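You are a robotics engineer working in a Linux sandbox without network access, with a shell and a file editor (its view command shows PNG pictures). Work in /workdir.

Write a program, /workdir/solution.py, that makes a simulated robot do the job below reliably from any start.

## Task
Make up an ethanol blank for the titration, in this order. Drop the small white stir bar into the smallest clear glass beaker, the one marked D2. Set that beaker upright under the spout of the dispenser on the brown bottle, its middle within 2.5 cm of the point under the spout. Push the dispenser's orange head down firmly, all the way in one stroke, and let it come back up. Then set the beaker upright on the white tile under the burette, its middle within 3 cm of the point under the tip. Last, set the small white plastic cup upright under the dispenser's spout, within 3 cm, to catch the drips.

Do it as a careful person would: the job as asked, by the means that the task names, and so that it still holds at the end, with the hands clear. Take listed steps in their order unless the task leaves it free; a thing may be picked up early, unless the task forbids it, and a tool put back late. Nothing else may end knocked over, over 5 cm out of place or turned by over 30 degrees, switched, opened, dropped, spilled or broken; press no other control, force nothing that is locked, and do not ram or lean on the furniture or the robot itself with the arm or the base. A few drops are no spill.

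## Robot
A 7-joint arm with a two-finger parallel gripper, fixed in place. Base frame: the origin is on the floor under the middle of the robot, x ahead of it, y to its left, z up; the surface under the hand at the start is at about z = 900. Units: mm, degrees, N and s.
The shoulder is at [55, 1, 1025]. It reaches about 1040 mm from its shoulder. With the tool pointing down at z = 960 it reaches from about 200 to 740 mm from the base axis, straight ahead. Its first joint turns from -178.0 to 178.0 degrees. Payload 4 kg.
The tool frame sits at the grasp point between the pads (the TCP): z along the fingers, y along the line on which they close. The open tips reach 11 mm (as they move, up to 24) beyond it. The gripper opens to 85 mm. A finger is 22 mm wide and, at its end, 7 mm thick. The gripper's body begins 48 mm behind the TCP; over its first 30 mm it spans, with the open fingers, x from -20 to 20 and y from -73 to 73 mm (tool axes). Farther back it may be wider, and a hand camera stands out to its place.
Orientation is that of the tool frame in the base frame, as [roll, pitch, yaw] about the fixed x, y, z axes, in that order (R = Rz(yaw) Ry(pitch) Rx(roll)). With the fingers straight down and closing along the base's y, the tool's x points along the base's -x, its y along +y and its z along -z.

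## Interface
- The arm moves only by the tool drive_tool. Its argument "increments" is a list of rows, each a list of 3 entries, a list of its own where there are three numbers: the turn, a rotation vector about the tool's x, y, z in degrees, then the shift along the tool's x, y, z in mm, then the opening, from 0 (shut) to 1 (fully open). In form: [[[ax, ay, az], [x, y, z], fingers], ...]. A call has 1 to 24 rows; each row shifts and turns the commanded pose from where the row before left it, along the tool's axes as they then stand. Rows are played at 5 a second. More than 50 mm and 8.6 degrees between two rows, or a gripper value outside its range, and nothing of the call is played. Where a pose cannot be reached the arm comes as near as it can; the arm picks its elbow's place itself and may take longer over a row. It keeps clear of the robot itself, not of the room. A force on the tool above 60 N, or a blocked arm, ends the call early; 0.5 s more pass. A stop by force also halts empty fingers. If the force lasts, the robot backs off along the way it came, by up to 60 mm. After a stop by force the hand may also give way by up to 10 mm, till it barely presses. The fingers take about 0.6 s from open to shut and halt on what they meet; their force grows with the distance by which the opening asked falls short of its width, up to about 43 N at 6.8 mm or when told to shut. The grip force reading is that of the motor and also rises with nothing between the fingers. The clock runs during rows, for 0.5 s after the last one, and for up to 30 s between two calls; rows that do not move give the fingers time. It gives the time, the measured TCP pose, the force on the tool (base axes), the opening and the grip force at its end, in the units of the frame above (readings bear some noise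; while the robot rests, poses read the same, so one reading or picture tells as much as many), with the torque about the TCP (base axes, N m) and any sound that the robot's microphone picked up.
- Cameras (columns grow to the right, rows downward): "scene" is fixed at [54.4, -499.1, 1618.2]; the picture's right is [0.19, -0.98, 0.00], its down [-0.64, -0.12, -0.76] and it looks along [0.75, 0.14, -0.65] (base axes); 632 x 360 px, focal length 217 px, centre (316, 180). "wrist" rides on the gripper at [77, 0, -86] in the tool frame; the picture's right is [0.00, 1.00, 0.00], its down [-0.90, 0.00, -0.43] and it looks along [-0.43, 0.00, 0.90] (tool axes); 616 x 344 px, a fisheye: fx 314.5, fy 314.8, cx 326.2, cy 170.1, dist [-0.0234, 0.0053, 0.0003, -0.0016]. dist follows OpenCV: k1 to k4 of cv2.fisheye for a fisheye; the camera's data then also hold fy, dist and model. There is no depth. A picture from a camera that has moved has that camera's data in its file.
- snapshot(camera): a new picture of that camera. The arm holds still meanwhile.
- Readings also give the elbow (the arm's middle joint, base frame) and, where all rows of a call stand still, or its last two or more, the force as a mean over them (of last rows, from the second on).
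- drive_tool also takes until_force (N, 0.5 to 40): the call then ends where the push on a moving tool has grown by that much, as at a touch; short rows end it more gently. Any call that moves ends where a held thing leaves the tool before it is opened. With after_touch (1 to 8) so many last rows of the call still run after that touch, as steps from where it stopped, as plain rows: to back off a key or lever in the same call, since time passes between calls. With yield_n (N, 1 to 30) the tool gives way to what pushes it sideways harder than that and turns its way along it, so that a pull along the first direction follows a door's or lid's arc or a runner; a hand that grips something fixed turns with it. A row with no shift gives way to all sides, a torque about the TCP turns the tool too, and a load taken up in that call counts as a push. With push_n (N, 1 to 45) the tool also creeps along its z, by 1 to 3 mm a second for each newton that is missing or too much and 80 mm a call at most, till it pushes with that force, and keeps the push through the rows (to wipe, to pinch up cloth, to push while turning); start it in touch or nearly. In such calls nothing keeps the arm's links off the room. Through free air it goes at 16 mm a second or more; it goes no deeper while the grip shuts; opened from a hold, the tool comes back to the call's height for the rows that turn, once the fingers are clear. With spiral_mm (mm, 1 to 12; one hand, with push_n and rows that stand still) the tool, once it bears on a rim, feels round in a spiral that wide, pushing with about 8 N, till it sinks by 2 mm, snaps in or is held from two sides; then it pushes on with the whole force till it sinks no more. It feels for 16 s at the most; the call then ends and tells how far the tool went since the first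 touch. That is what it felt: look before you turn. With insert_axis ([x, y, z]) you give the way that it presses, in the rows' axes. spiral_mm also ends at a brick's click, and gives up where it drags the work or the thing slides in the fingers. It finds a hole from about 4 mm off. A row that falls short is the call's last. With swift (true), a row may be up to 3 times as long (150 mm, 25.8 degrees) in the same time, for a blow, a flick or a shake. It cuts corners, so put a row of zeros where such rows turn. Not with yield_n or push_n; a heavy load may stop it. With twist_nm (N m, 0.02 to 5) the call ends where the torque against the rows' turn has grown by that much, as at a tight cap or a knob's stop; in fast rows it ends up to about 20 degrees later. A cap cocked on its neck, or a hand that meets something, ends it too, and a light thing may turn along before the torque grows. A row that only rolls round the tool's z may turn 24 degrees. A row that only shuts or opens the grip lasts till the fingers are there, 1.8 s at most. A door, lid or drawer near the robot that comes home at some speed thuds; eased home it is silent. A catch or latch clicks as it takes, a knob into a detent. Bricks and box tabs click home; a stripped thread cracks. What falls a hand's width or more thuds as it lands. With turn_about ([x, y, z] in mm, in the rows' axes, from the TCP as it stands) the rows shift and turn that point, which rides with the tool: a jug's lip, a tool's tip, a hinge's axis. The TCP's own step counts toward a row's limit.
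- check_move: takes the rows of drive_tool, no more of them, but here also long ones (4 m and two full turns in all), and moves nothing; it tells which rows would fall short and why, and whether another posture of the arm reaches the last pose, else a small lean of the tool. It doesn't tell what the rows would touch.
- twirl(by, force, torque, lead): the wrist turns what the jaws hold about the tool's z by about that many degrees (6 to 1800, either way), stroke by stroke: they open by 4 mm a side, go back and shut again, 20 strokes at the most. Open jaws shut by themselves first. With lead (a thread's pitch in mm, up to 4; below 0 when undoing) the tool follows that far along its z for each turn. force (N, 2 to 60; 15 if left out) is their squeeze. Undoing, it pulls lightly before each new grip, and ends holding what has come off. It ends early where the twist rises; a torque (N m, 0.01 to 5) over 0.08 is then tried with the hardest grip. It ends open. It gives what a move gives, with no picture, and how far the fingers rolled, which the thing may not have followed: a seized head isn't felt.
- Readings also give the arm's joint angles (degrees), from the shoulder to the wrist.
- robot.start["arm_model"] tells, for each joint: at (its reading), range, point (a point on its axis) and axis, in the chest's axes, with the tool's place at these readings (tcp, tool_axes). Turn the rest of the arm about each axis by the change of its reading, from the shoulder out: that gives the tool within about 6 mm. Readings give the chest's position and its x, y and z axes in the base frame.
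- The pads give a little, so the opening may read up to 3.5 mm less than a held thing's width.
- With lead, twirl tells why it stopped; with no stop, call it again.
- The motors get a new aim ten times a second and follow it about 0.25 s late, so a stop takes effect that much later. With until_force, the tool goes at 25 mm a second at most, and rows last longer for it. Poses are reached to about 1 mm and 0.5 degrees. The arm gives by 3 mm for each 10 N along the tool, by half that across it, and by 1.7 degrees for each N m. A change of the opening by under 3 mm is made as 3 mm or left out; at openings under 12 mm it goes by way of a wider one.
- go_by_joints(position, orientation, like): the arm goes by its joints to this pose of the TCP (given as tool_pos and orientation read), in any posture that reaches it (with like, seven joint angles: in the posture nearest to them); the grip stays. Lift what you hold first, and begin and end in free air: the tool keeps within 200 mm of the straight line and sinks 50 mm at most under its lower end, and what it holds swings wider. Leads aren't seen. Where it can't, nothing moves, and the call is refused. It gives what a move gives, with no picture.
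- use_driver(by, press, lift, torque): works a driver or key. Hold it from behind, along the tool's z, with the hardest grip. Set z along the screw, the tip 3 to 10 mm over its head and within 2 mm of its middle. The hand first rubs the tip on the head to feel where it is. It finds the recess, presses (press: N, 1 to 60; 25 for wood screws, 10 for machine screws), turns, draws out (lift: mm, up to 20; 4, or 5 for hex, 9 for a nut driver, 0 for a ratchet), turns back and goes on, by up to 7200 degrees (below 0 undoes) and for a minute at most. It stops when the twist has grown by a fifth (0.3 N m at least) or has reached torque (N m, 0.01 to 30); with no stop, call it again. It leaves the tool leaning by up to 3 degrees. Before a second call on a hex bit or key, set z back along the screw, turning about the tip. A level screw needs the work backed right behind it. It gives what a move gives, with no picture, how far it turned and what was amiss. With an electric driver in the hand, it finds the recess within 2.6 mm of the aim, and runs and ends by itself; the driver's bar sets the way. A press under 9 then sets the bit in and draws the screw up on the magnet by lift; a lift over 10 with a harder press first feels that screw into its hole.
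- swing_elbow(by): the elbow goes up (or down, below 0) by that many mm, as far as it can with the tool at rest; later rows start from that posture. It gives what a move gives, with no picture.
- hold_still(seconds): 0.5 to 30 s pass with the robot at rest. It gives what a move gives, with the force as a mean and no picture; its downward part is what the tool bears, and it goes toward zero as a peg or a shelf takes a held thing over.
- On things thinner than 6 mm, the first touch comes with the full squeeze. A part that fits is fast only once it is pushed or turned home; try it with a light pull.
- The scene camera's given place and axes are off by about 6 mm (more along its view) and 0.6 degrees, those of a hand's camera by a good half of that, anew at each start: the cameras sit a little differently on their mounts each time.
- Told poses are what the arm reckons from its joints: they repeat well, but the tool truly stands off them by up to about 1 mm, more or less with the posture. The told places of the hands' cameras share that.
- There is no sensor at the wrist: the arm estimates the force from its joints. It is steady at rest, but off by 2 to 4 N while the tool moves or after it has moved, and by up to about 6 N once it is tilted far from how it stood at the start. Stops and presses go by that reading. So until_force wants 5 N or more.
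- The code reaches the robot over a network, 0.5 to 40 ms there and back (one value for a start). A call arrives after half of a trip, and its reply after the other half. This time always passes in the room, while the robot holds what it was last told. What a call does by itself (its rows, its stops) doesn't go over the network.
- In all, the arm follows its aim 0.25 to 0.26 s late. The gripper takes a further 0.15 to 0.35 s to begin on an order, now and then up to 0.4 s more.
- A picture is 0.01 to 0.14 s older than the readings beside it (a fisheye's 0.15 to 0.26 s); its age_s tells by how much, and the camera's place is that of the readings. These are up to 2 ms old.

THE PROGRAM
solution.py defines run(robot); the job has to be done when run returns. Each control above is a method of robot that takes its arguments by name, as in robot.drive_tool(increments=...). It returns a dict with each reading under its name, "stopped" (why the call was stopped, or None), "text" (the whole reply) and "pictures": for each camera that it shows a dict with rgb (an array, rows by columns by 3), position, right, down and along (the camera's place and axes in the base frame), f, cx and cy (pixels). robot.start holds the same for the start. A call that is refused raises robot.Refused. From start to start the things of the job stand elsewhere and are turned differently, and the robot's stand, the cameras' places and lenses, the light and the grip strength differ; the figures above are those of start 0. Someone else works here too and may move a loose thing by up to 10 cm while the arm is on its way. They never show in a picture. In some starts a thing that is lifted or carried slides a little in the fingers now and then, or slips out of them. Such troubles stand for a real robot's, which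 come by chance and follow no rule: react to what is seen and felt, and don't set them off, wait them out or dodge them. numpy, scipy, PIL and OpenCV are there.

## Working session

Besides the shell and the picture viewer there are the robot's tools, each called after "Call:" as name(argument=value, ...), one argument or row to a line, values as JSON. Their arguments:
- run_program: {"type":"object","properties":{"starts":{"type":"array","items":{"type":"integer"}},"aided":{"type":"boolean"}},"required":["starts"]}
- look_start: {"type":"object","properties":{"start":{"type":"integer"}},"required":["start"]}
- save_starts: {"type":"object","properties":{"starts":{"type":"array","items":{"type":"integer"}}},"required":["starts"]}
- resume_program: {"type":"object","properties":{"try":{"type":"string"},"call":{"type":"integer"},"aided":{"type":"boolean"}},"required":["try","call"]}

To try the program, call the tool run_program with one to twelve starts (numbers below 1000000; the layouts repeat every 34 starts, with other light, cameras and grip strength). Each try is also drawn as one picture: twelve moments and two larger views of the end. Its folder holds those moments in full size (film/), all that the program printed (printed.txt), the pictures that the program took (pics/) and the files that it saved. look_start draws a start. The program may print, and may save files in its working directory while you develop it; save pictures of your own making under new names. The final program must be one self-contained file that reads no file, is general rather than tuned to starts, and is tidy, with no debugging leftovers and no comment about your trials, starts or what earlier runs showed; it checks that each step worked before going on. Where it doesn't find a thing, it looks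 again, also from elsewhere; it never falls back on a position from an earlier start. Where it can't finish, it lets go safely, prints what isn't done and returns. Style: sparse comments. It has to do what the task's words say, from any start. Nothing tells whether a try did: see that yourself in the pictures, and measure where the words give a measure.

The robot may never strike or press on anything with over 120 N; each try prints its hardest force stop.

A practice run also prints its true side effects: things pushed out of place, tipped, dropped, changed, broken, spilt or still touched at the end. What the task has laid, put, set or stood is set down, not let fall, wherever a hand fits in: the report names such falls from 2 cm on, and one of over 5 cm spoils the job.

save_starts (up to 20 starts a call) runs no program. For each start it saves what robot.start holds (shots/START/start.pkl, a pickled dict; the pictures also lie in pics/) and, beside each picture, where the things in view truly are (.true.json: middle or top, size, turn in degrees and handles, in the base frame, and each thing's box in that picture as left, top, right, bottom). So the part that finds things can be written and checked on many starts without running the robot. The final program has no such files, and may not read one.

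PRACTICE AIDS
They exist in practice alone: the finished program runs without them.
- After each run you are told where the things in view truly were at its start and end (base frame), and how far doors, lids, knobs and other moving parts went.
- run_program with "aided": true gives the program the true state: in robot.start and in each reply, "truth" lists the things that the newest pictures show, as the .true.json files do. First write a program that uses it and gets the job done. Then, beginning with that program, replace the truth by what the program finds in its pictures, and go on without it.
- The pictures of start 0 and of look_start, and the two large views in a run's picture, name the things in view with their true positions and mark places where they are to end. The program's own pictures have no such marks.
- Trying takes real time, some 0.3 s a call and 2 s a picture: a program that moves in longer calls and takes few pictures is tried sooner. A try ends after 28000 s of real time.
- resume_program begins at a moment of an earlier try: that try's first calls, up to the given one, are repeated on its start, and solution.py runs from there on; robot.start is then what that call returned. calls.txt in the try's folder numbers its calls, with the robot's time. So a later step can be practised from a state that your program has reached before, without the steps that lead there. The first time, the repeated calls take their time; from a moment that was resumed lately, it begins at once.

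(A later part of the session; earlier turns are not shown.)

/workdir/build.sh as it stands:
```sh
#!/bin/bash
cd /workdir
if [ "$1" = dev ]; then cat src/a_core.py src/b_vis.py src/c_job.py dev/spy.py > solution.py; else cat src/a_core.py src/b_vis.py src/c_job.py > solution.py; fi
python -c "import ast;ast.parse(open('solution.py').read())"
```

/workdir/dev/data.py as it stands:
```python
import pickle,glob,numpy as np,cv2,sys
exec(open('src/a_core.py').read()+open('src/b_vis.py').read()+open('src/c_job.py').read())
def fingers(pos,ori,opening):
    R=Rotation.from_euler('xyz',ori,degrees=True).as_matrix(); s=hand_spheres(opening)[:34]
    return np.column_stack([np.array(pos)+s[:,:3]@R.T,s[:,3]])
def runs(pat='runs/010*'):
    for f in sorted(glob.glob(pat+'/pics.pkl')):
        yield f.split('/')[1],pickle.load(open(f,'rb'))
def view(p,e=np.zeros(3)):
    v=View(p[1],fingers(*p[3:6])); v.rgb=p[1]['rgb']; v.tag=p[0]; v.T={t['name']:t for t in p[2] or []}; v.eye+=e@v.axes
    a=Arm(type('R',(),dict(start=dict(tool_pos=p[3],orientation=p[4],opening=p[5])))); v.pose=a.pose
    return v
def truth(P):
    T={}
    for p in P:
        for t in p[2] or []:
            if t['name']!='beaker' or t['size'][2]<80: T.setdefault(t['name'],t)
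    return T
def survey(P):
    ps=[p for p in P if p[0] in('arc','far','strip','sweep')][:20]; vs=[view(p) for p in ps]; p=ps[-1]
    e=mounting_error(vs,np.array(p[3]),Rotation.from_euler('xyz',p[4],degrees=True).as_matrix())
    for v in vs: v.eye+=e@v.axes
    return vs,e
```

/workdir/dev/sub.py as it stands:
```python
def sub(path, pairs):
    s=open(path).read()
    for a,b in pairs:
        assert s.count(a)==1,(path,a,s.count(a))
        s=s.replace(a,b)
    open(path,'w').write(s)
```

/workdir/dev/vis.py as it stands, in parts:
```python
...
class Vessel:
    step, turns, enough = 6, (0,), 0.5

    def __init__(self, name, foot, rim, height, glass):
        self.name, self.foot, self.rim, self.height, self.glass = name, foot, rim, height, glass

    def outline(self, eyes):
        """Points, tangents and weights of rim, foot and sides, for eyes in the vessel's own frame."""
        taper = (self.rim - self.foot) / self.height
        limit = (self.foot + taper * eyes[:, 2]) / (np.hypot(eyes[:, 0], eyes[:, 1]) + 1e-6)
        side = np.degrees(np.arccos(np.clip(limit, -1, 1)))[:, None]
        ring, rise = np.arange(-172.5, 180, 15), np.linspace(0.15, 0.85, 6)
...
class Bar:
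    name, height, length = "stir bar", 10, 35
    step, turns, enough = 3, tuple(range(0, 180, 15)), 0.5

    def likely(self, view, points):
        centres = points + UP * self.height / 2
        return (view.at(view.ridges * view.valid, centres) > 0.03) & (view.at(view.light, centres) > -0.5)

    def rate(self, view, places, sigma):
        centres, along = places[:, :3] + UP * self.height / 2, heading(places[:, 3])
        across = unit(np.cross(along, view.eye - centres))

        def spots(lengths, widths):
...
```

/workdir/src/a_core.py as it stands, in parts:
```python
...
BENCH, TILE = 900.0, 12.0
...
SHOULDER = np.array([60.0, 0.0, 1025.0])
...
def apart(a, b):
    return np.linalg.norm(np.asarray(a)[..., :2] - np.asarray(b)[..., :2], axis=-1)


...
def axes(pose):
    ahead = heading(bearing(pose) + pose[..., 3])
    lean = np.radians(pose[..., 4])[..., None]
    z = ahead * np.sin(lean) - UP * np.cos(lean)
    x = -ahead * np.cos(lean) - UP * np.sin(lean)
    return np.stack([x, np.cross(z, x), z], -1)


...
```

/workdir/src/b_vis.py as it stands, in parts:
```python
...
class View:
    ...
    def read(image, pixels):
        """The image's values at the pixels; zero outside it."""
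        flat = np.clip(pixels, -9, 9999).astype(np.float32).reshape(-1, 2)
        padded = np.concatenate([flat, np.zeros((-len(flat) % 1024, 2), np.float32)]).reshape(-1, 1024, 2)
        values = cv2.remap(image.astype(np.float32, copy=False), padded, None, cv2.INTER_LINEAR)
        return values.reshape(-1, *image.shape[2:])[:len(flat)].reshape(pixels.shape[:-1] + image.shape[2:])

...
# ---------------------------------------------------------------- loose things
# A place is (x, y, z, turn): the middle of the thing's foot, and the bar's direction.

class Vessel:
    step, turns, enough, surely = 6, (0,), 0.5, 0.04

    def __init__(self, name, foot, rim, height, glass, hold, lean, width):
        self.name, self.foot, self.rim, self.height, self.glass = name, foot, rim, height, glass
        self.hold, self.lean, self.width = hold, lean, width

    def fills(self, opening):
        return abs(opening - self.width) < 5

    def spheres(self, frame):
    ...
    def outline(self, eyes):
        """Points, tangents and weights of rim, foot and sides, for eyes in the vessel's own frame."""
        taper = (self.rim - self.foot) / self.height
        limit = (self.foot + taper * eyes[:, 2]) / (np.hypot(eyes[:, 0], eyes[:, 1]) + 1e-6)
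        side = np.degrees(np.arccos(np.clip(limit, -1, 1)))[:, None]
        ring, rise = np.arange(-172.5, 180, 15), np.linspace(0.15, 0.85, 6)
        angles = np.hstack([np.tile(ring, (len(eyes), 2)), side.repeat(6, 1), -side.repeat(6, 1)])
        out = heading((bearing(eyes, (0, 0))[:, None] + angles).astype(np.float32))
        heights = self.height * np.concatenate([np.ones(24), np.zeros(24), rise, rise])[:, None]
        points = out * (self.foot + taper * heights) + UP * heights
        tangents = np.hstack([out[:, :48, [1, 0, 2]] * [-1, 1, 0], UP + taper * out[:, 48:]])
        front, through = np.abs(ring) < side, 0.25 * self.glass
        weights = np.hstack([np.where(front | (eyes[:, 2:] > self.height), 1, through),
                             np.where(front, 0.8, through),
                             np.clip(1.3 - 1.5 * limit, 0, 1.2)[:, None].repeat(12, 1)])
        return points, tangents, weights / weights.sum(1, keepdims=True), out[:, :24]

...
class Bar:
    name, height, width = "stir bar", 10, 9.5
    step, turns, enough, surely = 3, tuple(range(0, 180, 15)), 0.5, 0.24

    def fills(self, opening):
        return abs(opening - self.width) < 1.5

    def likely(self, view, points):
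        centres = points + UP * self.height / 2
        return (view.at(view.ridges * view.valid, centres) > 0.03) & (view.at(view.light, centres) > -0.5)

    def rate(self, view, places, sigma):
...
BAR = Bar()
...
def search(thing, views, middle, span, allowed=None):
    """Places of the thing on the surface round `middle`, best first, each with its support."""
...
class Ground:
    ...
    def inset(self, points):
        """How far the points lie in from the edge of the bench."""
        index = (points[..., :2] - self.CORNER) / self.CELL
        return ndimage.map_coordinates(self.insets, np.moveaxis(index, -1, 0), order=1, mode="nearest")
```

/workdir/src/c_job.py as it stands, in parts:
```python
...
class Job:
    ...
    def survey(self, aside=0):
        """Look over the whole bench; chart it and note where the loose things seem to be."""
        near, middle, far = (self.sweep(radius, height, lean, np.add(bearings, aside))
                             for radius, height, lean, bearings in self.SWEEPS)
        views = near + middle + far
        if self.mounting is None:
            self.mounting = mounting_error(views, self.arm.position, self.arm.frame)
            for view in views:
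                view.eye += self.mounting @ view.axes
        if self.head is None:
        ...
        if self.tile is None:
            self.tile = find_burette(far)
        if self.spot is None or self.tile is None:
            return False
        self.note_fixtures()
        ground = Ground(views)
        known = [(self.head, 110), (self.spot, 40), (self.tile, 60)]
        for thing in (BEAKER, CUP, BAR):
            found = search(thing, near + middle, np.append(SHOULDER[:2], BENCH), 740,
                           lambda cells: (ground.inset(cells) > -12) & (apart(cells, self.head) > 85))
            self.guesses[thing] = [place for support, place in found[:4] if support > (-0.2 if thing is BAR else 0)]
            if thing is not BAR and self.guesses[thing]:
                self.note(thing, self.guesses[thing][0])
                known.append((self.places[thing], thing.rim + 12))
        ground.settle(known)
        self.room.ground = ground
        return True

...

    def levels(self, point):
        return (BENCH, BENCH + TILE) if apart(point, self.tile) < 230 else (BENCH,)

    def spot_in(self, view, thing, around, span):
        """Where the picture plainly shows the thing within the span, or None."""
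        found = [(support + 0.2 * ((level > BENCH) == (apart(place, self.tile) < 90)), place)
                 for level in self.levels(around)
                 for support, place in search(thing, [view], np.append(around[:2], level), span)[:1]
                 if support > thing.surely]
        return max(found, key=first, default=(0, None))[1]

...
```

View /workdir/dev/m.png

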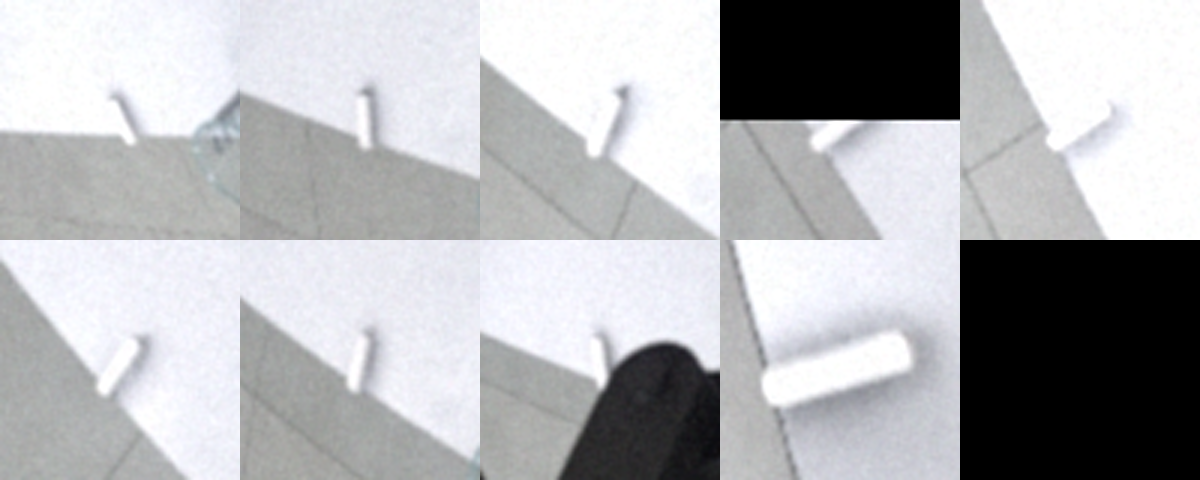

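```bash
cd /workdir && cat > dev/v38.py <<'E'
exec(open('dev/data.py').read())
# best false close-up rating over all non-sweep, non-carry pictures: anywhere within the picture
import sys
res=[]
for pat in sys.argv[1:]:
  for name,P in runs('runs/'+pat+'*'):
    vs,e=survey(P)
    worst=(-1,)
    for i,p in enumerate(P):
        if p[0]=='sweep' or 'find' not in p[0]: continue
        v=view(p,e)
        ax=v.axes[2]; mid=v.eye+ax*(BENCH-v.eye[2])/ax[2]
        t=v.T.get('stir bar')
        for s,pl in search(BAR,[v],mid.astype(float),190)[:3]:
            if t and apart(pl,t['centre'])<25: continue
            if s>worst[0]: worst=(round(s,2),i,pl.round().tolist())
    print(name,worst,flush=True)
E
timeout 570 python dev/v38.py 020_start41 025_start75 024_start6 2>&1 | tail -30
```

```text
020_start41 (np.float32(0.12), 73, [650.0, 397.0, 900.0, 36.0])
025_start75 (np.float32(0.09), 57, [663.0, 351.0, 900.0, 77.0])
024_start60 (np.float32(0.14), 60, [716.0, 184.0, 900.0, 86.0])
024_start61 (np.float32(0.15), 38, [636.0, 181.0, 900.0, 84.0])
024_start62 (np.float32(0.11), 61, [665.0, 197.0, 900.0, 75.0])
024_start63 (np.float32(0.1), 59, [672.0, -269.0, 900.0, 39.0])
024_start64 (np.float32(0.26), 40, [629.0, 252.0, 900.0, 77.0])
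024_start65 (np.float32(0.09), 68, [602.0, -32.0, 900.0, 118.0])
024_start66 (np.float32(0.16), 36, [731.0, 237.0, 900.0, 86.0])
024_start67 (np.float32(0.16), 60, [614.0, 198.0, 900.0, 77.0])
024_start68 (np.float32(0.1), 41, [642.0, -372.0, 900.0, 30.0])
024_start69 (np.float32(0.16), 40, [630.0, 248.0, 900.0, 77.0])
```

```bash
cd /workdir && for f in runs/01[0-9]_*/log.txt runs/02[0-6]_*/log.txt; do awk -v f=$f '/^(> )*transfer/{w=$0; sub(/^(> )*transfer /,"",w); split(w,a," "); thing=a[1]} /slid = (lost|slid)/{k=thing" "($0~/lost/?"lost":"slid"); c[k]++} END{s=""; for(k in c) s=s" | "k" "c[k]; if(s!="") print f, s}' $f; done; ls -d runs/01[0-9]_* runs/02[0-6]_* | wc -l; grep -n "tilt [1-9][0-9]" runs/027_start97/log.txt | head -5; sed -n '/=== inject: beaker lost/,$p' runs/027_start97/log.txt | grep -n "inject\|~ " | tail -20
```

```text
runs/013_start18/log.txt  |  slid 2
runs/013_start23/log.txt  |  slid 1
runs/013_start26/log.txt  |  slid 3
runs/017_start9/log.txt  |  slid 2
runs/018_start12/log.txt  | cup slid 1
runs/020_start51/log.txt  | beaker slid 1 | cup slid 1
runs/021_start54/log.txt  | beaker slid 1
runs/023_start60/log.txt  |  slid 2
122
298:     ~ stir bar [456.0, 94.0, 909.0] tilt 24 yaw -86.0 rel [  3.  -1. -73.]
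340:     ~ stir bar [455.0, 91.0, 909.0] tilt 37 yaw -88.0 rel [  4.  -1. -39.]
344:     ~ stir bar [458.0, 96.0, 933.0] tilt 39 yaw -88.0 rel [  5.  -1. -39.]
346:     ~ stir bar [458.0, 96.0, 933.0] tilt 38 yaw -88.0 rel [  5.  -0. -39.]
352:     ~ stir bar [488.0, 40.0, 933.0] tilt 116 yaw -95.0 rel [ 11.  -2. -39.]
1:=== inject: beaker lost
3:     ~ stir bar [440.0, 88.0, 909.0] tilt 140 yaw 133.0 rel [-37.  46. -63.]
4:     ~ beaker [437.0, 88.0, 926.0] tilt 89 yaw -133.0 rel [-40.  46. -46.]
6:     ~ stir bar [437.0, 85.0, 909.0] tilt 173 yaw 133.0 rel [-40.  43. -63.]
```

```bash
cd /workdir && grep -l "= lost" runs/*/log.txt; echo; cat dev/sum.py; python dev/sum.py 02[4-6] | cut -c1-220 | head -60
```

```text
runs/027_start97/log.txt

import sys,glob,re,numpy as np
for f in sorted(glob.glob(f'runs/{sys.argv[1]}*/log.txt')):
    L=open(f).read().splitlines(); ev=[]; last=''
    q=np.array([eval(m) for m in re.findall(r' q (\[[^]]*\])',"\n".join(L))])[3:]
    for l in L:
        m=re.match(r'  #(\d+)',l)
        if m: n=m.group(1)
        if l.startswith('  pic'): pic=l.split()[1]
        if m and 'drive_tool' in l and 'out of reach' in l: ev.append(f'#{n} short:'+l.split('as the arm can')[1][3:70])
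        if m and 'drive_tool' in l and 'stopped' in l and 'force on the to' not in l: ev.append(f'#{n} '+l[l.index('stopped'):][:60])
        if m and 'go_by' in l and int(n)>4: ev.append(f'#{n} unfold')
        if 'travel = False' in l: ev.append(f'#{n} travel False')
        if re.search(r'slid = (slid|lost)',l): ev.append(f'#{n} p{pic} '+l.strip('< ')[:12]+' '+last)
        if 'pose_in_hand' in l: last=l.split('=')[1].split('[')[0]
        if re.search(r'stayed \w+ = None',l): ev.append(f'p{pic} not stayed')
        if re.search(r'(pick_bar|lower_bar|bar_is_in|head_is_up|survey) = False',l): ev.append(f'p{pic} '+l.strip('< ').split(' [')[0])
        if re.match(r'(> )*(set_aside|put_bar_back|right|survey -|stand_up)',l): ev.append(f'#{n} '+l.strip('> '))
    print(f.split('/')[1],L[-1][:90],'| pics',pic,'q1',q[:,0].min(),q[:,0].max(),'q3',q[:,2].min(),q[:,2].max(),'sw',sum('swing_elbow' in l for l in L))
    for e in ev[:14]: print('     ',e)
024_start60 Done. | pics 62 q1 -31 117 q3 -22 81 sw 2
024_start61 Done. | pics 61 q1 -30 94 q3 -55 54 sw 1
024_start62 Done. | pics 63 q1 -63 85 q3 -62 66 sw 4
024_start63 Done. | pics 61 q1 -33 96 q3 -28 59 sw 1
024_start64 Done. | pics 64 q1 -32 96 q3 -27 59 sw 1
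      p30 not stayed
024_start65 Done. | pics 74 q1 -65 86 q3 -33 48 sw 2
      #72 set_aside beaker [273.6, 265.3, 900.0, 109.0]
      p27 pick_bar = False
024_start66 Done. | pics 56 q1 -34 75 q3 -28 39 sw 1
024_start67 Done. | pics 60 q1 -56 176 q3 -63 136 sw 7
      #155 short:'row 2 (row 2: joint 1 at its end (1 is at the shoulder); short by 
      #157 short:'row 2 (row 2: joint 1 at its end (1 is at the shoulder); short by 
      #158 travel False
      #164 unfold
024_start68 Done. | pics 60 q1 -37 61 q3 -28 59 sw 1
024_start69 Done. | pics 60 q1 -31 77 q3 -45 41 sw 1
024_start70 Done. | pics 60 q1 -31 85 q3 -26 42 sw 1
024_start71 Done. | pics 59 q1 -35 59 q3 -27 41 sw 1
025_start72 Done. | pics 60 q1 -42 56 q3 -27 51 sw 1
025_start73 Done. | pics 60 q1 -36 71 q3 -26 96 sw 2
025_start74 Done. | pics 62 q1 -63 56 q3 -45 54 sw 2
025_start75 Done. | pics 59 q1 -31 89 q3 -40 42 sw 1
025_start76 Done. | pics 62 q1 -48 57 q3 -65 54 sw 2
      p49 not stayed
025_start77 Done. | pics 60 q1 -46 56 q3 -27 41 sw 1
025_start78 Done. | pics 62 q1 -63 87 q3 -45 63 sw 2
025_start79 Done. | pics 62 q1 -46 175 q3 -84 144 sw 7
      #158 short:'row 2 (row 2: joint 1 at its end (1 is at the shoulder); short by 
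      #160 short:'row 1 (row 1: joint 1 at its end (1 is at the shoulder); short by 
      #161 travel False
      #167 unfold
025_start80 Done. | pics 76 q1 -122 56 q3 -45 82 sw 3
      #191 set_aside cup
025_start81 Done. | pics 60 q1 -55 71 q3 -32 42 sw 1
025_start82 Done. | pics 62 q1 -52 56 q3 -63 58 sw 1
025_start83 Done. | pics 58 q1 -40 57 q3 -32 52 sw 2
026_start84 Done. | pics 59 q1 -37 91 q3 -27 78 sw 2
026_start85 Done. | pics 62 q1 -38 94 q3 -32 54 sw 1
026_start86 Done. | pics 61 q1 -51 168 q3 -36 139 sw 3
      #114 unfold
026_start87 Done. | pics 61 q1 -51 73 q3 -40 91 sw 2
026_start88 Done. | pics 63 q1 -50 55 q3 -32 70 sw 1
026_start89 Done. | pics 61 q1 -30 82 q3 -52 41 sw 1
026_start90 Done. | pics 60 q1 -31 67 q3 -37 41 sw 1
026_start91 Done. | pics 60 q1 -30 92 q3 -26 60 sw 1
026_start92 Done. | pics 59 q1 -31 83 q3 -36 41 sw 1
026_start93 Done. | pics 57 q1 -48 56 q3 -28 62 sw 2
026_start94 Done. | pics 64 q1 -30 121 q3 -26 72 sw 4
      #109 short:"row 1 (row 1: the arm would meet the robot's body; short by 7.0 mm
      #111 short:"row 1 (row 1: the arm would meet the robot's body; short by 6.0 mm
      #112 travel False
026_start95 Done. | pics 65 q1 -30 92 q3 -61 58 sw 1
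      p52 not stayed
```

```bash
cd /workdir && for s in 96 97; do sed -n '/=== inject: bar lost/,/survey -10/p' runs/027_start$s/log.txt | cut -c1-170; echo ------; done
```

```text
=== inject: bar lost
  #84 drive_tool t=110.9 [269.0, 248.2, 1025.4] open 9.7 36.7 F [-1.6, 2.4, 2.4] q [68, 4, 20, 107, -2, 70, 47]  
     ~ stir bar [269.0, 248.0, 1005.0] tilt 1 yaw 94.0 rel [  0.  -0. -20.]
  #85 drive_tool t=112.3 [269.1, 248.6, 1024.8] open 14.5 0.0 F [-0.5, 1.8, 2.7] q [68, 4, 20, 107, -2, 70, 47]  [('mean force', [-0.77, 1.93, 2.54]), ('heard', 'thud')]
     ~ stir bar [268.0, 262.0, 905.0] tilt 26 yaw 92.0 rel [  -1.   13. -120.]
  #86 drive_tool t=113.4 [269.1, 248.6, 1024.8] open 0.0 29.7 F [-0.6, 1.8, 2.7] q [68, 4, 20, 107, -2, 70, 47]  [('mean force', [-0.5, 1.91, 2.75])]
> lower_bar
  #87 drive_tool t=115.5 [324.0, 99.2, 1038.1] open 0.0 29.8 F [-2.2, 0.6, 1.1] q [53, -4, 30, 112, 2, 71, 37]  
< < travel = True [0.0s]
< lower_bar = False [0.0s]
  #88 drive_tool t=116.7 [323.7, 99.1, 1038.0] open 16.1 0.0 F [-1.8, 0.3, 1.4] q [53, -4, 30, 111, 2, 72, 38]  [('mean force', [-1.68, 0.64, 1.07])]
  #89 drive_tool t=117.6 [323.5, 99.0, 1049.8] open 16.1 0.1 F [-1.4, 3.0, 0.0] q [53, -4, 30, 110, 2, 74, 37]  
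  #90 drive_tool t=119.3 [323.5, 99.0, 1049.7] open 85.1 0.2 F [-1.3, 2.9, 0.2] q [53, -4, 30, 110, 2, 74, 37]  [('mean force', [-1.38, 2.87, 0.0])]
> bar_is_in
  #91 drive_tool t=121.0 [282.4, 83.9, 1023.9] open 85.1 0.0 F [-0.8, -0.3, -0.1] q [45, -24, 13, 131, 12, 54, -16]  
< < travel = True [0.0s]
  pic 24 drop_bar/bar_is_in
< < search beaker = ((0.24, [324.9, 100.1, 900.0, 0.0]), (-0.08, [314.7, -7.1, 900.0, 0.0]), (-0.10, [313.9, -40.1, 900.0, 0.0]), (-0.12, [328.9, 109.9, 900.0, 0.0])) [0.
< < bar_inside = False [0.0s]
  #94 drive_tool t=123.5 [283.1, 84.1, 1093.8] open 85.1 0.1 F [-2.2, 1.6, -1.6] q [44, -26, 12, 119, 10, 68, -14]  
< < travel = True [0.0s]
  pic 25 drop_bar/bar_is_in
< < search beaker = ((0.24, [323.4, 100.1, 900.0, 0.0]), (-0.09, [312.7, -22.2, 900.0, 0.0]), (-0.12, [325.6, 106.9, 900.0, 0.0]), (-0.12, [331.7, 99.3, 900.0, 0.0])) [0.
< < bar_inside = False [0.0s]
  #97 drive_tool t=127.7 [260.8, 152.3, 1001.3] open 85.1 0.1 F [0.0, -0.5, -1.1] q [23, 15, -66, 123, 42, 84, -148]  
< < travel = True [0.0s]
  pic 26 drop_bar/bar_is_in
< < search beaker = ((0.12, [325.9, 99.1, 900.0, 0.0]), (-0.10, [309.2, -41.7, 900.0, 0.0]), (-0.11, [330.2, 98.9, 900.0, 0.0]), (-0.12, [300.9, 9.1, 900.0, 0.0])) [0.0s]
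< < bar_inside = False [0.0s]
  #100 drive_tool t=132.0 [293.1, 89.0, 1047.7] open 85.1 0.1 F [-0.5, 1.3, -1.8] q [61, -37, 17, 136, 28, 50, -33]  
  #101 drive_tool t=134.1 [308.7, -4.7, 1066.7] open 85.1 0.0 F [0.2, 3.4, 1.2] q [94, -73, 45, 116, 31, 85, 29]  
  #102 swing_elbow t=138.2 [308.7, -4.7, 1067.2] open 85.1 0.0 F [-0.6, 1.4, 4.4] q [50, -12, 83, 116, -24, 81, 119]  
< < travel = True [0.4s]
  pic 27 drop_bar/bar_is_in
< < search beaker = ((0.17, [323.4, 102.3, 900.0, 0.0]), (-0.12, [305.7, -41.6, 900.0, 0.0]), (-0.12, [323.7, 105.9, 900.0, 0.0]), (-0.12, [304.9, -42.7, 900.0, 0.0])) [0
< < bar_inside = False [0.0s]
< bar_is_in = False [1.0s]
> find stir bar
  #105 drive_tool t=142.3 [282.1, 83.5, 1018.7] open 85.1 0.0 F [-0.2, 1.1, 1.3] q [-12, -24, -18, 131, -15, 54, 21]  
< < travel = True [0.4s]
  pic 28 drop_bar/find
< < search stir bar = () [0.0s]
  #108 drive_tool t=150.5 [250.5, 160.7, 981.1] open 85.1 0.2 F [-1.3, -0.5, -2.9] q [98, 15, 13, 126, 36, 74, -146]  
< < travel = True [0.4s]
  pic 29 drop_bar/find
< < search stir bar = ((-0.12, [223.5, 122.5, 900.0, 139.0]), (-0.12, [371.0, 14.7, 900.0, 8.0])) [0.0s]
  #111 drive_tool t=152.8 [253.6, 157.0, 1070.8] open 85.1 0.1 F [0.7, 1.3, -3.5] q [92, -3, 14, 115, 31, 86, -124]  
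< < travel = True [0.0s]
  pic 30 drop_bar/find
< < search stir bar = ((-0.12, [334.5, 101.0, 900.0, 163.0])) [0.0s]
> > survey -10
------
=== inject: bar lost
  #84 drive_tool t=100.1 [526.4, 223.1, 1025.9] open 9.6 23.9 F [2.2, -1.4, 0.3] q [46, 32, 38, 72, -19, 83, -89]  
     ~ stir bar [526.0, 225.0, 1006.0] tilt 0 yaw -79.0 rel [ -0.   2. -20.]
  #85 drive_tool t=101.2 [526.4, 222.9, 1025.1] open 14.4 0.2 F [0.9, -2.3, -0.4] q [46, 32, 38, 71, -19, 83, -89]  [('mean force', [1.09, -2.09, -0.34]), ('heard', 'thud
     ~ stir bar [527.0, 225.0, 905.0] tilt 0 yaw -79.0 rel [   1.    2. -120.]
  #86 drive_tool t=102.3 [526.4, 222.9, 1025.1] open 0.0 19.9 F [0.8, -2.4, -0.4] q [46, 32, 38, 71, -19, 83, -89]  [('mean force', [0.86, -2.36, -0.42])]
> lower_bar
  #87 drive_tool t=104.4 [456.1, 95.3, 1037.5] open 0.0 19.6 F [0.3, -0.4, -0.2] q [46, 17, 43, 92, -12, 76, -88]  
< < travel = True [0.0s]
< lower_bar = False [0.0s]
  #88 drive_tool t=105.5 [456.0, 95.5, 1036.6] open 16.1 0.1 F [0.0, -0.5, -0.2] q [45, 17, 43, 92, -12, 75, -88]  [('mean force', [-0.01, -0.5, -0.29])]
  #89 drive_tool t=106.4 [455.7, 95.5, 1050.6] open 16.1 0.1 F [1.0, -0.9, -0.2] q [46, 16, 43, 91, -11, 78, -88]  
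  #90 drive_tool t=108.0 [455.7, 95.4, 1050.3] open 84.7 0.1 F [1.1, -0.8, -0.3] q [46, 16, 43, 91, -11, 78, -88]  [('mean force', [1.11, -0.86, -0.29])]
> bar_is_in
  #91 drive_tool t=109.9 [434.6, 90.0, 1036.9] open 84.7 0.0 F [0.5, -2.4, 0.0] q [48, 8, 33, 102, 3, 66, -53]  
  #92 drive_tool t=111.8 [413.4, 83.8, 1023.7] open 84.7 0.1 F [0.3, -0.8, -0.8] q [47, -5, 31, 118, 5, 47, -5]  
< < travel = True [0.0s]
  pic 24 drop_bar/bar_is_in
< < search beaker = ((0.27, [456.5, 94.9, 900.0, 0.0]), (-0.12, [459.0, 103.1, 900.0, 0.0]), (-0.12, [463.3, 92.6, 900.0, 0.0]), (-0.12, [455.0, 86.7, 900.0, 0.0])) [0.0s
< < bar_inside = False [0.0s]
  #95 drive_tool t=115.2 [379.2, 118.0, 1001.2] open 84.7 0.0 F [0.8, -1.5, 2.5] q [37, -3, -15, 133, 52, 47, -104]  
< < travel = True [0.0s]
  pic 25 drop_bar/bar_is_in
< < search beaker = ((0.16, [457.5, 93.9, 900.0, 0.0]), (-0.04, [331.7, 110.1, 900.0, 0.0]), (-0.12, [441.0, 144.6, 900.0, 0.0])) [0.0s]
< < bar_inside = False [0.0s]
  #98 drive_tool t=118.6 [412.8, 84.2, 1094.2] open 84.7 0.1 F [1.7, -1.6, -1.0] q [62, -10, 41, 108, 10, 61, -11]  
< < travel = True [0.0s]
  pic 26 drop_bar/bar_is_in
< < search beaker = ((0.29, [456.0, 95.4, 900.0, 0.0]), (-0.10, [457.3, 100.7, 900.0, 0.0]), (-0.12, [450.7, 97.6, 900.0, 0.0]), (-0.12, [464.3, 91.7, 900.0, 0.0])) [0.0s
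< < bar_inside = False [0.0s]
  #101 drive_tool t=121.3 [397.2, 39.2, 1001.5] open 84.7 0.1 F [0.7, -2.0, -1.0] q [76, -37, 68, 134, 19, 30, 28]  
  #102 swing_elbow t=124.6 [397.9, 39.0, 1001.4] open 84.7 0.1 F [1.2, -1.5, -1.5] q [43, -10, 62, 134, -42, 40, 94]  [('out of reach, approached as far as the arm can', 
< < travel = True [0.0s]
  pic 27 drop_bar/bar_is_in
< < search beaker = ((0.19, [456.0, 96.2, 900.0, 0.0]), (-0.12, [458.8, 102.2, 900.0, 0.0])) [0.0s]
< < bar_inside = False [0.0s]
< bar_is_in = False [0.7s]
> find stir bar
  #105 drive_tool t=128.0 [412.0, 84.6, 1018.6] open 84.7 0.1 F [2.3, -0.5, -1.4] q [10, -3, -3, 118, 0, 46, 0]  
< < travel = True [0.0s]
  pic 28 drop_bar/find
< < search stir bar = () [0.1s]
  #108 drive_tool t=130.3 [367.9, 74.3, 1069.8] open 84.7 0.1 F [0.5, -1.9, -1.0] q [9, -22, -2, 128, -3, 40, 4]  
< < travel = True [0.0s]
  pic 29 drop_bar/find
< < search stir bar = ((-0.12, [470.6, 87.5, 900.0, 53.0]), (-0.12, [342.1, 63.8, 900.0, 116.0]), (-0.12, [444.1, 212.3, 900.0, 137.0]), (-0.12, [363.1, 86.3, 900.0, 167.
  #111 drive_tool t=134.1 [429.9, 3.5, 981.7] open 84.7 0.0 F [2.0, -4.3, -1.2] q [92, -52, 96, 116, 4, 50, 82]  
  #112 swing_elbow t=136.7 [430.0, 3.9, 981.9] open 84.7 0.1 F [-0.1, -1.3, 0.6] q [113, -26, 143, 116, -36, 63, 127]  [('out of reach, approached as far as the arm can',
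< < travel = True [0.0s]
  pic 30 drop_bar/find
< < search stir bar = ((-0.12, [514.6, 190.5, 900.0, 137.0]), (-0.12, [478.3, 210.8, 900.0, 21.0]), (-0.12, [508.3, 196.6, 900.0, -14.0]), (-0.12, [495.1, 220.8, 900.0, -
> > survey -10
------
```

```bash
cd /workdir && cat dev/sub.py && python - <<'E'
import sys; sys.path.insert(0,'dev')
from sub import sub
sub('src/c_job.py',[
("""            found = search(thing, near + middle, np.append(SHOULDER[:2], BENCH), 740,
                           lambda cells: (ground.inset(cells) > -12) & (apart(cells, self.head) > 85))
            self.guesses[thing] = [place for support, place in found[:4] if support > (-0.2 if thing is BAR else 0)]
""","""            found = search(thing, near + middle, np.append(SHOULDER[:2], BENCH), 740,
                           lambda cells: (ground.inset(cells) > -12) & self.off_bottle(cells))
            least = thing.faint if aside else thing.hint
            self.guesses[thing] = [place for support, place in found[:4] if support > least]
"""),
("""    def levels(self, point):""","""    def off_bottle(self, points):
        return apart(points, self.head) > 85

    def levels(self, point):"""),
("""search(thing, [view], np.append(around[:2], level), span)[:1]""","""search(thing, [view], np.append(around[:2], level), span, self.off_bottle)[:1]"""),
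('''"""Look over the whole bench; chart it and note where the loose things seem to be."""''','''"""Chart the bench and note where the loose things seem to be; a further look takes fainter hints."""'''),
])
sub('src/b_vis.py',[
("""    step, turns, enough, surely = 6, (0,), 0.5, 0.04
""","""    step, turns, enough = 6, (0,), 0.5
    surely, hint, faint = 0.04, 0, 0
"""),
("""    step, turns, enough, surely = 3, tuple(range(0, 180, 15)), 0.5, 0.24
""","""    step, turns, enough = 3, tuple(range(0, 180, 15)), 0.5
    surely, hint, faint = 0.24, -0.2, -0.65
"""),
("""# A place is (x, y, z, turn): the middle of the thing's foot, and the bar's direction.
""","""# A place is (x, y, z, turn): the middle of the thing's foot, and the bar's direction.
# A rating over `enough` supports a place. Support over `hint` or `faint` is worth a close look,
# and in a close look it has to be over `surely`.
"""),
("weights / weights.sum(1, keepdims=True)","weights / (weights.sum(1, keepdims=True) + 1e-6)"),
])
E
./build.sh dev; awk 'length>120' src/*.py
```

```text
def sub(path, pairs):
    s=open(path).read()
    for a,b in pairs:
        assert s.count(a)==1,(path,a,s.count(a))
        s=s.replace(a,b)
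    open(path,'w').write(s)
```

Call:
run_program(
  starts=[245,279,313,347,381,415,234,268],
  aided=true,
)

```text
start 245: the program ran to its end; ended at 365 s after 298 calls; force stops 0; side effects: none; picture: runs/029_start245/film.png
truly, at the start (base frame, mm): stir bar middle [197.0, 473.0, 905.0], turned 1.0 degrees; beaker middle [209.0, 306.0, 936.0], turned 142.0 degrees; dispenser filling spot top [545.0, 320.0, 900.0], turned -90.0 degrees; dispenser piston middle [680.0, 320.0, 1207.0], slid to -0.0 (shut 0.0, open 25.0); burette tile top [570.0, 30.0, 912.0], turned -90.0 degrees; sample cup middle [280.0, 189.0, 923.0], turned 164.0 degrees; burette stopcock middle [543.0, 30.0, 1137.0], turned to -0.0 degrees (shut 0.0, open 90.0); conical flask middle [310.0, 100.0, 970.0], turned -90.0 degrees; spoon spatula middle [310.0, -300.0, 903.0], turned 170.0 degrees; bottle-top dispenser middle [644.0, 320.0, 1030.0], turned -90.0 degrees
truly, at the end (base frame, mm): stir bar middle [571.0, 27.0, 921.0], turned -134.0 degrees; beaker middle [569.0, 31.0, 948.0], turned 12.0 degrees; dispenser filling spot top [545.0, 320.0, 900.0], turned -90.0 degrees; dispenser piston middle [680.0, 320.0, 1207.0], slid to -0.0 (shut 0.0, open 25.0); burette tile top [570.0, 30.0, 912.0], turned -90.0 degrees; sample cup middle [543.0, 319.0, 923.0], turned -165.0 degrees; burette stopcock middle [543.0, 30.0, 1137.0], turned to -0.0 degrees (shut 0.0, open 90.0); conical flask middle [310.0, 100.0, 970.0], turned -90.0 degrees; spoon spatula middle [310.0, -300.0, 903.0], turned 170.0 degrees
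truly, parts that move: dispenser piston slides from 0 (shut) to 25 (open) mm: -0 at the start, -0 to 25 on the way, -0 at the end; burette stopcock turns from 0 (shut) to 90 (open) degrees: -0 at the start, -0 to -0 on the way, -0 at the end; ultrasonic bath time dial turns from 0 (shut) to 90 (open) degrees: 0 at the start, 0 to 0 on the way, 0 at the end; spray bottle trigger turns from 0 (shut) to 20 (open) degrees: -0 at the start, -0 to -0 on the way, -0 at the end; titration top drawer slides from 0 (shut) to 380 (open) mm: 0 at the start, 0 to 0 on the way, 0 at the end; titration second drawer slides from 0 (shut) to 380 (open) mm: 0 at the start, 0 to 0 on the way, 0 at the end
Done. | pics 81 calls 298 wall 372

start 279: the program ran to its end; ended at 292 s after 231 calls; force stops 0; side effects: none; picture: runs/029_start279/film.png
truly, at the start (base frame, mm): stir bar middle [197.0, 473.0, 905.0], turned 1.0 degrees; beaker middle [209.0, 306.0, 936.0], turned 142.0 degrees; dispenser filling spot top [545.0, 320.0, 900.0], turned -90.0 degrees; dispenser piston middle [680.0, 320.0, 1207.0], slid to -0.0 (shut 0.0, open 25.0); burette tile top [570.0, 30.0, 912.0], turned -90.0 degrees; sample cup middle [280.0, 189.0, 923.0], turned 164.0 degrees; burette stopcock middle [543.0, 30.0, 1137.0], turned to -0.0 degrees (shut 0.0, open 90.0); conical flask middle [310.0, 100.0, 970.0], turned -90.0 degrees; spoon spatula middle [310.0, -300.0, 903.0], turned 170.0 degrees; bottle-top dispenser middle [644.0, 320.0, 1030.0], turned -90.0 degrees
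truly, at the end (base frame, mm): stir bar middle [567.0, 39.0, 921.0], turned -145.0 degrees; beaker middle [571.0, 32.0, 948.0], turned 2.0 degrees; dispenser filling spot top [545.0, 320.0, 900.0], turned -90.0 degrees; dispenser piston middle [680.0, 320.0, 1207.0], slid to -0.0 (shut 0.0, open 25.0); burette tile top [570.0, 30.0, 912.0], turned -90.0 degrees; sample cup middle [546.0, 321.0, 923.0], turned -168.0 degrees; burette stopcock middle [543.0, 30.0, 1137.0], turned to -0.0 degrees (shut 0.0, open 90.0); conical flask middle [310.0, 100.0, 970.0], turned -90.0 degrees; spoon spatula middle [310.0, -300.0, 903.0], turned 170.0 degrees
truly, parts that move: dispenser piston slides from 0 (shut) to 25 (open) mm: -0 at the start, -0 to 25 on the way, -0 at the end; burette stopcock turns from 0 (shut) to 90 (open) degrees: -0 at the start, -0 to -0 on the way, -0 at the end; ultrasonic bath time dial turns from 0 (shut) to 90 (open) degrees: 0 at the start, 0 to 0 on the way, 0 at the end; ultrasonic bath start button slides from 0 (shut) to 3 (open) mm: -0 at the start, -0 to -0 on the way, -0 at the end; spray bottle trigger turns from 0 (shut) to 20 (open) degrees: -0 at the start, -0 to -0 on the way, -0 at the end
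Done. | pics 61 calls 231 wall 293

start 313: the program ran to its end; ended at 361 s after 284 calls; force stops 0; side effects: none; picture: runs/029_start313/film.png
truly, at the start (base frame, mm): stir bar middle [197.0, 473.0, 905.0], turned 1.0 degrees; beaker middle [209.0, 306.0, 936.0], turned 142.0 degrees; dispenser filling spot top [545.0, 320.0, 900.0], turned -90.0 degrees; dispenser piston middle [680.0, 320.0, 1207.0], slid to -0.0 (shut 0.0, open 25.0); burette tile top [570.0, 30.0, 912.0], turned -90.0 degrees; sample cup middle [280.0, 189.0, 923.0], turned 164.0 degrees; burette stopcock middle [543.0, 30.0, 1137.0], turned to -0.0 degrees (shut 0.0, open 90.0); conical flask middle [310.0, 100.0, 970.0], turned -90.0 degrees; spoon spatula middle [310.0, -300.0, 903.0], turned 170.0 degrees; bottle-top dispenser middle [644.0, 320.0, 1030.0], turned -90.0 degrees
truly, at the end (base frame, mm): stir bar middle [566.0, 33.0, 921.0], turned -131.0 degrees; beaker middle [569.0, 31.0, 948.0], turned 10.0 degrees; dispenser filling spot top [545.0, 320.0, 900.0], turned -90.0 degrees; dispenser piston middle [680.0, 320.0, 1207.0], slid to -0.0 (shut 0.0, open 25.0); burette tile top [570.0, 30.0, 912.0], turned -90.0 degrees; sample cup middle [545.0, 321.0, 923.0], turned -169.0 degrees; burette stopcock middle [543.0, 30.0, 1137.0], turned to -0.0 degrees (shut 0.0, open 90.0); conical flask middle [310.0, 100.0, 970.0], turned -90.0 degrees; spoon spatula middle [310.0, -300.0, 903.0], turned 170.0 degrees
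truly, parts that move: dispenser piston slides from 0 (shut) to 25 (open) mm: -0 at the start, -0 to 25 on the way, -0 at the end; burette stopcock turns from 0 (shut) to 90 (open) degrees: -0 at the start, -0 to -0 on the way, -0 at the end; ultrasonic bath time dial turns from 0 (shut) to 90 (open) degrees: 0 at the start, 0 to 0 on the way, 0 at the end; spray bottle trigger turns from 0 (shut) to 20 (open) degrees: -0 at the start, -0 to -0 on the way, -0 at the end
Done. | pics 72 calls 284 wall 390

start 347: the program ran to its end; ended at 294 s after 231 calls; force stops 0; side effects: none; picture: runs/029_start347/film.png
truly, at the start (base frame, mm): stir bar middle [197.0, 473.0, 905.0], turned 1.0 degrees; beaker middle [209.0, 306.0, 936.0], turned 142.0 degrees; dispenser filling spot top [545.0, 320.0, 900.0], turned -90.0 degrees; dispenser piston middle [680.0, 320.0, 1207.0], slid to -0.0 (shut 0.0, open 25.0); burette tile top [570.0, 30.0, 912.0], turned -90.0 degrees; sample cup middle [280.0, 189.0, 923.0], turned 164.0 degrees; burette stopcock middle [543.0, 30.0, 1137.0], turned to -0.0 degrees (shut 0.0, open 90.0); conical flask middle [310.0, 100.0, 970.0], turned -90.0 degrees; spoon spatula middle [310.0, -300.0, 903.0], turned 170.0 degrees; bottle-top dispenser middle [644.0, 320.0, 1030.0], turned -90.0 degrees
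truly, at the end (base frame, mm): stir bar middle [573.0, 24.0, 921.0], turned -147.0 degrees; beaker middle [572.0, 31.0, 948.0], turned 2.0 degrees; dispenser filling spot top [545.0, 320.0, 900.0], turned -90.0 degrees; dispenser piston middle [680.0, 320.0, 1207.0], slid to -0.0 (shut 0.0, open 25.0); burette tile top [570.0, 30.0, 912.0], turned -90.0 degrees; sample cup middle [546.0, 322.0, 923.0], turned -168.0 degrees; burette stopcock middle [543.0, 30.0, 1137.0], turned to -0.0 degrees (shut 0.0, open 90.0); conical flask middle [310.0, 100.0, 970.0], turned -90.0 degrees; spoon spatula middle [310.0, -300.0, 903.0], turned 170.0 degrees
truly, parts that move: dispenser piston slides from 0 (shut) to 25 (open) mm: -0 at the start, -0 to 25 on the way, -0 at the end; burette stopcock turns from 0 (shut) to 90 (open) degrees: -0 at the start, -0 to -0 on the way, -0 at the end; ultrasonic bath time dial turns from 0 (shut) to 90 (open) degrees: 0 at the start, 0 to 0 on the way, 0 at the end; ultrasonic bath start button slides from 0 (shut) to 3 (open) mm: -0 at the start, -0 to -0 on the way, -0 at the end; spray bottle trigger turns from 0 (shut) to 20 (open) degrees: -0 at the start, -0 to -0 on the way, -0 at the end; titration top drawer slides from 0 (shut) to 380 (open) mm: 0 at the start, 0 to 0 on the way, 0 at the end; titration second drawer slides from 0 (shut) to 380 (open) mm: 0 at the start, 0 to 0 on the way, 0 at the end
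Done. | pics 61 calls 231 wall 307

start 381: the program ran to its end; ended at 291 s after 230 calls; force stops 0; side effects: none; picture: runs/029_start381/film.png
truly, at the start (base frame, mm): stir bar middle [197.0, 473.0, 905.0], turned 1.0 degrees; beaker middle [209.0, 306.0, 936.0], turned 142.0 degrees; dispenser filling spot top [545.0, 320.0, 900.0], turned -90.0 degrees; dispenser piston middle [680.0, 320.0, 1207.0], slid to -0.0 (shut 0.0, open 25.0); burette tile top [570.0, 30.0, 912.0], turned -90.0 degrees; sample cup middle [280.0, 189.0, 923.0], turned 164.0 degrees; burette stopcock middle [543.0, 30.0, 1137.0], turned to -0.0 degrees (shut 0.0, open 90.0); conical flask middle [310.0, 100.0, 970.0], turned -90.0 degrees; spoon spatula middle [310.0, -300.0, 903.0], turned 170.0 degrees; bottle-top dispenser middle [644.0, 320.0, 1030.0], turned -90.0 degrees
truly, at the end (base frame, mm): stir bar middle [578.0, 21.0, 921.0], turned -145.0 degrees; beaker middle [571.0, 30.0, 948.0], turned 1.0 degrees; dispenser filling spot top [545.0, 320.0, 900.0], turned -90.0 degrees; dispenser piston middle [680.0, 320.0, 1207.0], slid to -0.0 (shut 0.0, open 25.0); burette tile top [570.0, 30.0, 912.0], turned -90.0 degrees; sample cup middle [551.0, 320.0, 923.0], turned -168.0 degrees; burette stopcock middle [543.0, 30.0, 1137.0], turned to -0.0 degrees (shut 0.0, open 90.0); conical flask middle [310.0, 100.0, 970.0], turned -90.0 degrees; spoon spatula middle [310.0, -300.0, 903.0], turned 170.0 degrees
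truly, parts that move: dispenser piston slides from 0 (shut) to 25 (open) mm: -0 at the start, -0 to 25 on the way, -0 at the end; burette stopcock turns from 0 (shut) to 90 (open) degrees: -0 at the start, -0 to -0 on the way, -0 at the end; ultrasonic bath time dial turns from 0 (shut) to 90 (open) degrees: 0 at the start, 0 to 0 on the way, 0 at the end; ultrasonic bath start button slides from 0 (shut) to 3 (open) mm: -0 at the start, -0 to -0 on the way, -0 at the end; spray bottle trigger turns from 0 (shut) to 20 (open) degrees: -0 at the start, -0 to -0 on the way, -0 at the end; titration top drawer slides from 0 (shut) to 380 (open) mm: 0 at the start, 0 to 0 on the way, 0 at the end; titration second drawer slides from 0 (shut) to 380 (open) mm: 0 at the start, 0 to 0 on the way, 0 at the end
Done. | pics 60 calls 230 wall 302

start 415: the program ran to its end; ended at 492 s after 399 calls; force stops 0; side effects: none; picture: runs/029_start415/film.png
truly, at the start (base frame, mm): stir bar middle [197.0, 473.0, 905.0], turned 1.0 degrees; beaker middle [209.0, 306.0, 936.0], turned 142.0 degrees; dispenser filling spot top [545.0, 320.0, 900.0], turned -90.0 degrees; dispenser piston middle [680.0, 320.0, 1207.0], slid to -0.0 (shut 0.0, open 25.0); burette tile top [570.0, 30.0, 912.0], turned -90.0 degrees; sample cup middle [280.0, 189.0, 923.0], turned 164.0 degrees; burette stopcock middle [543.0, 30.0, 1137.0], turned to -0.0 degrees (shut 0.0, open 90.0); conical flask middle [310.0, 100.0, 970.0], turned -90.0 degrees; spoon spatula middle [310.0, -300.0, 903.0], turned 170.0 degrees; bottle-top dispenser middle [644.0, 320.0, 1030.0], turned -90.0 degrees
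truly, at the end (base frame, mm): stir bar middle [578.0, 23.0, 921.0], turned -146.0 degrees; beaker middle [573.0, 31.0, 948.0], turned 1.0 degrees; dispenser filling spot top [545.0, 320.0, 900.0], turned -90.0 degrees; dispenser piston middle [680.0, 320.0, 1207.0], slid to -0.0 (shut 0.0, open 25.0); burette tile top [570.0, 30.0, 912.0], turned -90.0 degrees; sample cup middle [547.0, 321.0, 923.0], turned -169.0 degrees; burette stopcock middle [543.0, 30.0, 1137.0], turned to -0.0 degrees (shut 0.0, open 90.0); conical flask middle [310.0, 100.0, 970.0], turned -90.0 degrees; spoon spatula middle [310.0, -300.0, 903.0], turned 170.0 degrees
truly, parts that move: dispenser piston slides from 0 (shut) to 25 (open) mm: -0 at the start, -0 to 25 on the way, -0 at the end; burette stopcock turns from 0 (shut) to 90 (open) degrees: -0 at the start, -0 to -0 on the way, -0 at the end; ultrasonic bath time dial turns from 0 (shut) to 90 (open) degrees: 0 at the start, 0 to 0 on the way, 0 at the end; ultrasonic bath start button slides from 0 (shut) to 3 (open) mm: -0 at the start, -0 to -0 on the way, -0 at the end; spray bottle trigger turns from 0 (shut) to 20 (open) degrees: -0 at the start, -0 to -0 on the way, -0 at the end; titration top drawer slides from 0 (shut) to 380 (open) mm: 0 at the start, 0 to 0 on the way, 0 at the end; titration second drawer slides from 0 (shut) to 380 (open) mm: 0 at the start, 0 to 0 on the way, 0 at the end
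Done. | pics 110 calls 399 wall 455

start 234: the program ran to its end; ended at 367 s after 286 calls; force stops 0; side effects: none; picture: runs/029_start234/film.png
truly, at the start (base frame, mm): stir bar middle [226.0, 483.0, 905.0], turned 101.0 degrees; beaker middle [260.0, 322.0, 936.0], turned 4.0 degrees; dispenser filling spot top [495.0, 220.0, 900.0], turned -90.0 degrees; dispenser piston middle [630.0, 220.0, 1207.0], slid to -0.0 (shut 0.0, open 25.0); burette tile top [520.0, -70.0, 912.0], turned -90.0 degrees; sample cup middle [171.0, 301.0, 923.0], turned 150.0 degrees; burette stopcock middle [493.0, -70.0, 1137.0], turned to -0.0 degrees (shut 0.0, open 90.0); conical flask middle [260.0, 0.0, 970.0], turned -90.0 degrees; bottle-top dispenser middle [594.0, 220.0, 1030.0], turned -90.0 degrees; bottle cap middle [530.0, 420.0, 1021.0], turned -90.0 degrees; measuring cylinder middle [400.0, 440.0, 1000.0], turned -90.0 degrees
truly, at the end (base frame, mm): stir bar middle [512.0, -74.0, 921.0], turned -58.0 degrees; beaker middle [520.0, -70.0, 948.0], turned -93.0 degrees; dispenser filling spot top [495.0, 220.0, 900.0], turned -90.0 degrees; dispenser piston middle [630.0, 220.0, 1207.0], slid to -0.0 (shut 0.0, open 25.0); burette tile top [520.0, -70.0, 912.0], turned -90.0 degrees; sample cup middle [496.0, 220.0, 923.0], turned 132.0 degrees; burette stopcock middle [493.0, -70.0, 1137.0], turned to -0.0 degrees (shut 0.0, open 90.0); conical flask middle [260.0, 0.0, 970.0], turned -90.0 degrees; bottle-top dispenser middle [594.0, 220.0, 1030.0], turned -90.0 degrees
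truly, parts that move: dispenser piston slides from 0 (shut) to 25 (open) mm: -0 at the start, -0 to 25 on the way, -0 at the end; burette stopcock turns from 0 (shut) to 90 (open) degrees: -0 at the start, -0 to -0 on the way, -0 at the end; ultrasonic bath time dial turns from 0 (shut) to 90 (open) degrees: 0 at the start, 0 to 0 on the way, 0 at the end; spray bottle trigger turns from 0 (shut) to 20 (open) degrees: -0 at the start, -0 to -0 on the way, -0 at the end; titration top drawer slides from 0 (shut) to 380 (open) mm: 0 at the start, 0 to 0 on the way, 0 at the end; titration second drawer slides from 0 (shut) to 380 (open) mm: 0 at the start, 0 to 0 on the way, 0 at the end
Done. | pics 73 calls 286 wall 410

start 268: the program ran to its end; ended at 292 s after 232 calls; force stops 0; side effects: none; picture: runs/029_start268/film.png
truly, at the start (base frame, mm): stir bar middle [226.0, 483.0, 905.0], turned 101.0 degrees; beaker middle [260.0, 322.0, 936.0], turned 4.0 degrees; dispenser filling spot top [495.0, 220.0, 900.0], turned -90.0 degrees; dispenser piston middle [630.0, 220.0, 1207.0], slid to -0.0 (shut 0.0, open 25.0); burette tile top [520.0, -70.0, 912.0], turned -90.0 degrees; sample cup middle [171.0, 301.0, 923.0], turned 150.0 degrees; burette stopcock middle [493.0, -70.0, 1137.0], turned to -0.0 degrees (shut 0.0, open 90.0); conical flask middle [260.0, 0.0, 970.0], turned -90.0 degrees; bottle-top dispenser middle [594.0, 220.0, 1030.0], turned -90.0 degrees; bottle cap middle [530.0, 420.0, 1021.0], turned -90.0 degrees; measuring cylinder middle [400.0, 440.0, 1000.0], turned -90.0 degrees
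truly, at the end (base frame, mm): stir bar middle [521.0, -74.0, 921.0], turned 41.0 degrees; beaker middle [519.0, -68.0, 948.0], turned -47.0 degrees; dispenser filling spot top [495.0, 220.0, 900.0], turned -90.0 degrees; dispenser piston middle [630.0, 220.0, 1207.0], slid to -0.0 (shut 0.0, open 25.0); burette tile top [520.0, -70.0, 912.0], turned -90.0 degrees; sample cup middle [495.0, 218.0, 923.0], turned 89.0 degrees; burette stopcock middle [493.0, -70.0, 1137.0], turned to -0.0 degrees (shut 0.0, open 90.0); conical flask middle [260.0, 0.0, 970.0], turned -90.0 degrees; bottle-top dispenser middle [594.0, 220.0, 1030.0], turned -90.0 degrees
truly, parts that move: dispenser piston slides from 0 (shut) to 25 (open) mm: -0 at the start, -0 to 25 on the way, -0 at the end; burette stopcock turns from 0 (shut) to 90 (open) degrees: -0 at the start, -0 to -0 on the way, -0 at the end; ultrasonic bath time dial turns from 0 (shut) to 90 (open) degrees: 0 at the start, 0 to 0 on the way, 0 at the end; spray bottle trigger turns from 0 (shut) to 20 (open) degrees: -0 at the start, -0 to -0 on the way, -0 at the end; titration second drawer slides from 0 (shut) to 380 (open) mm: 0 at the start, 0 to 0 on the way, 0 at the end; titration top drawer slides from 0 (shut) to 380 (open) mm: 0 at the start, 0 to 0 on the way, 0 at the end
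Done. | pics 61 calls 232 wall 304
```

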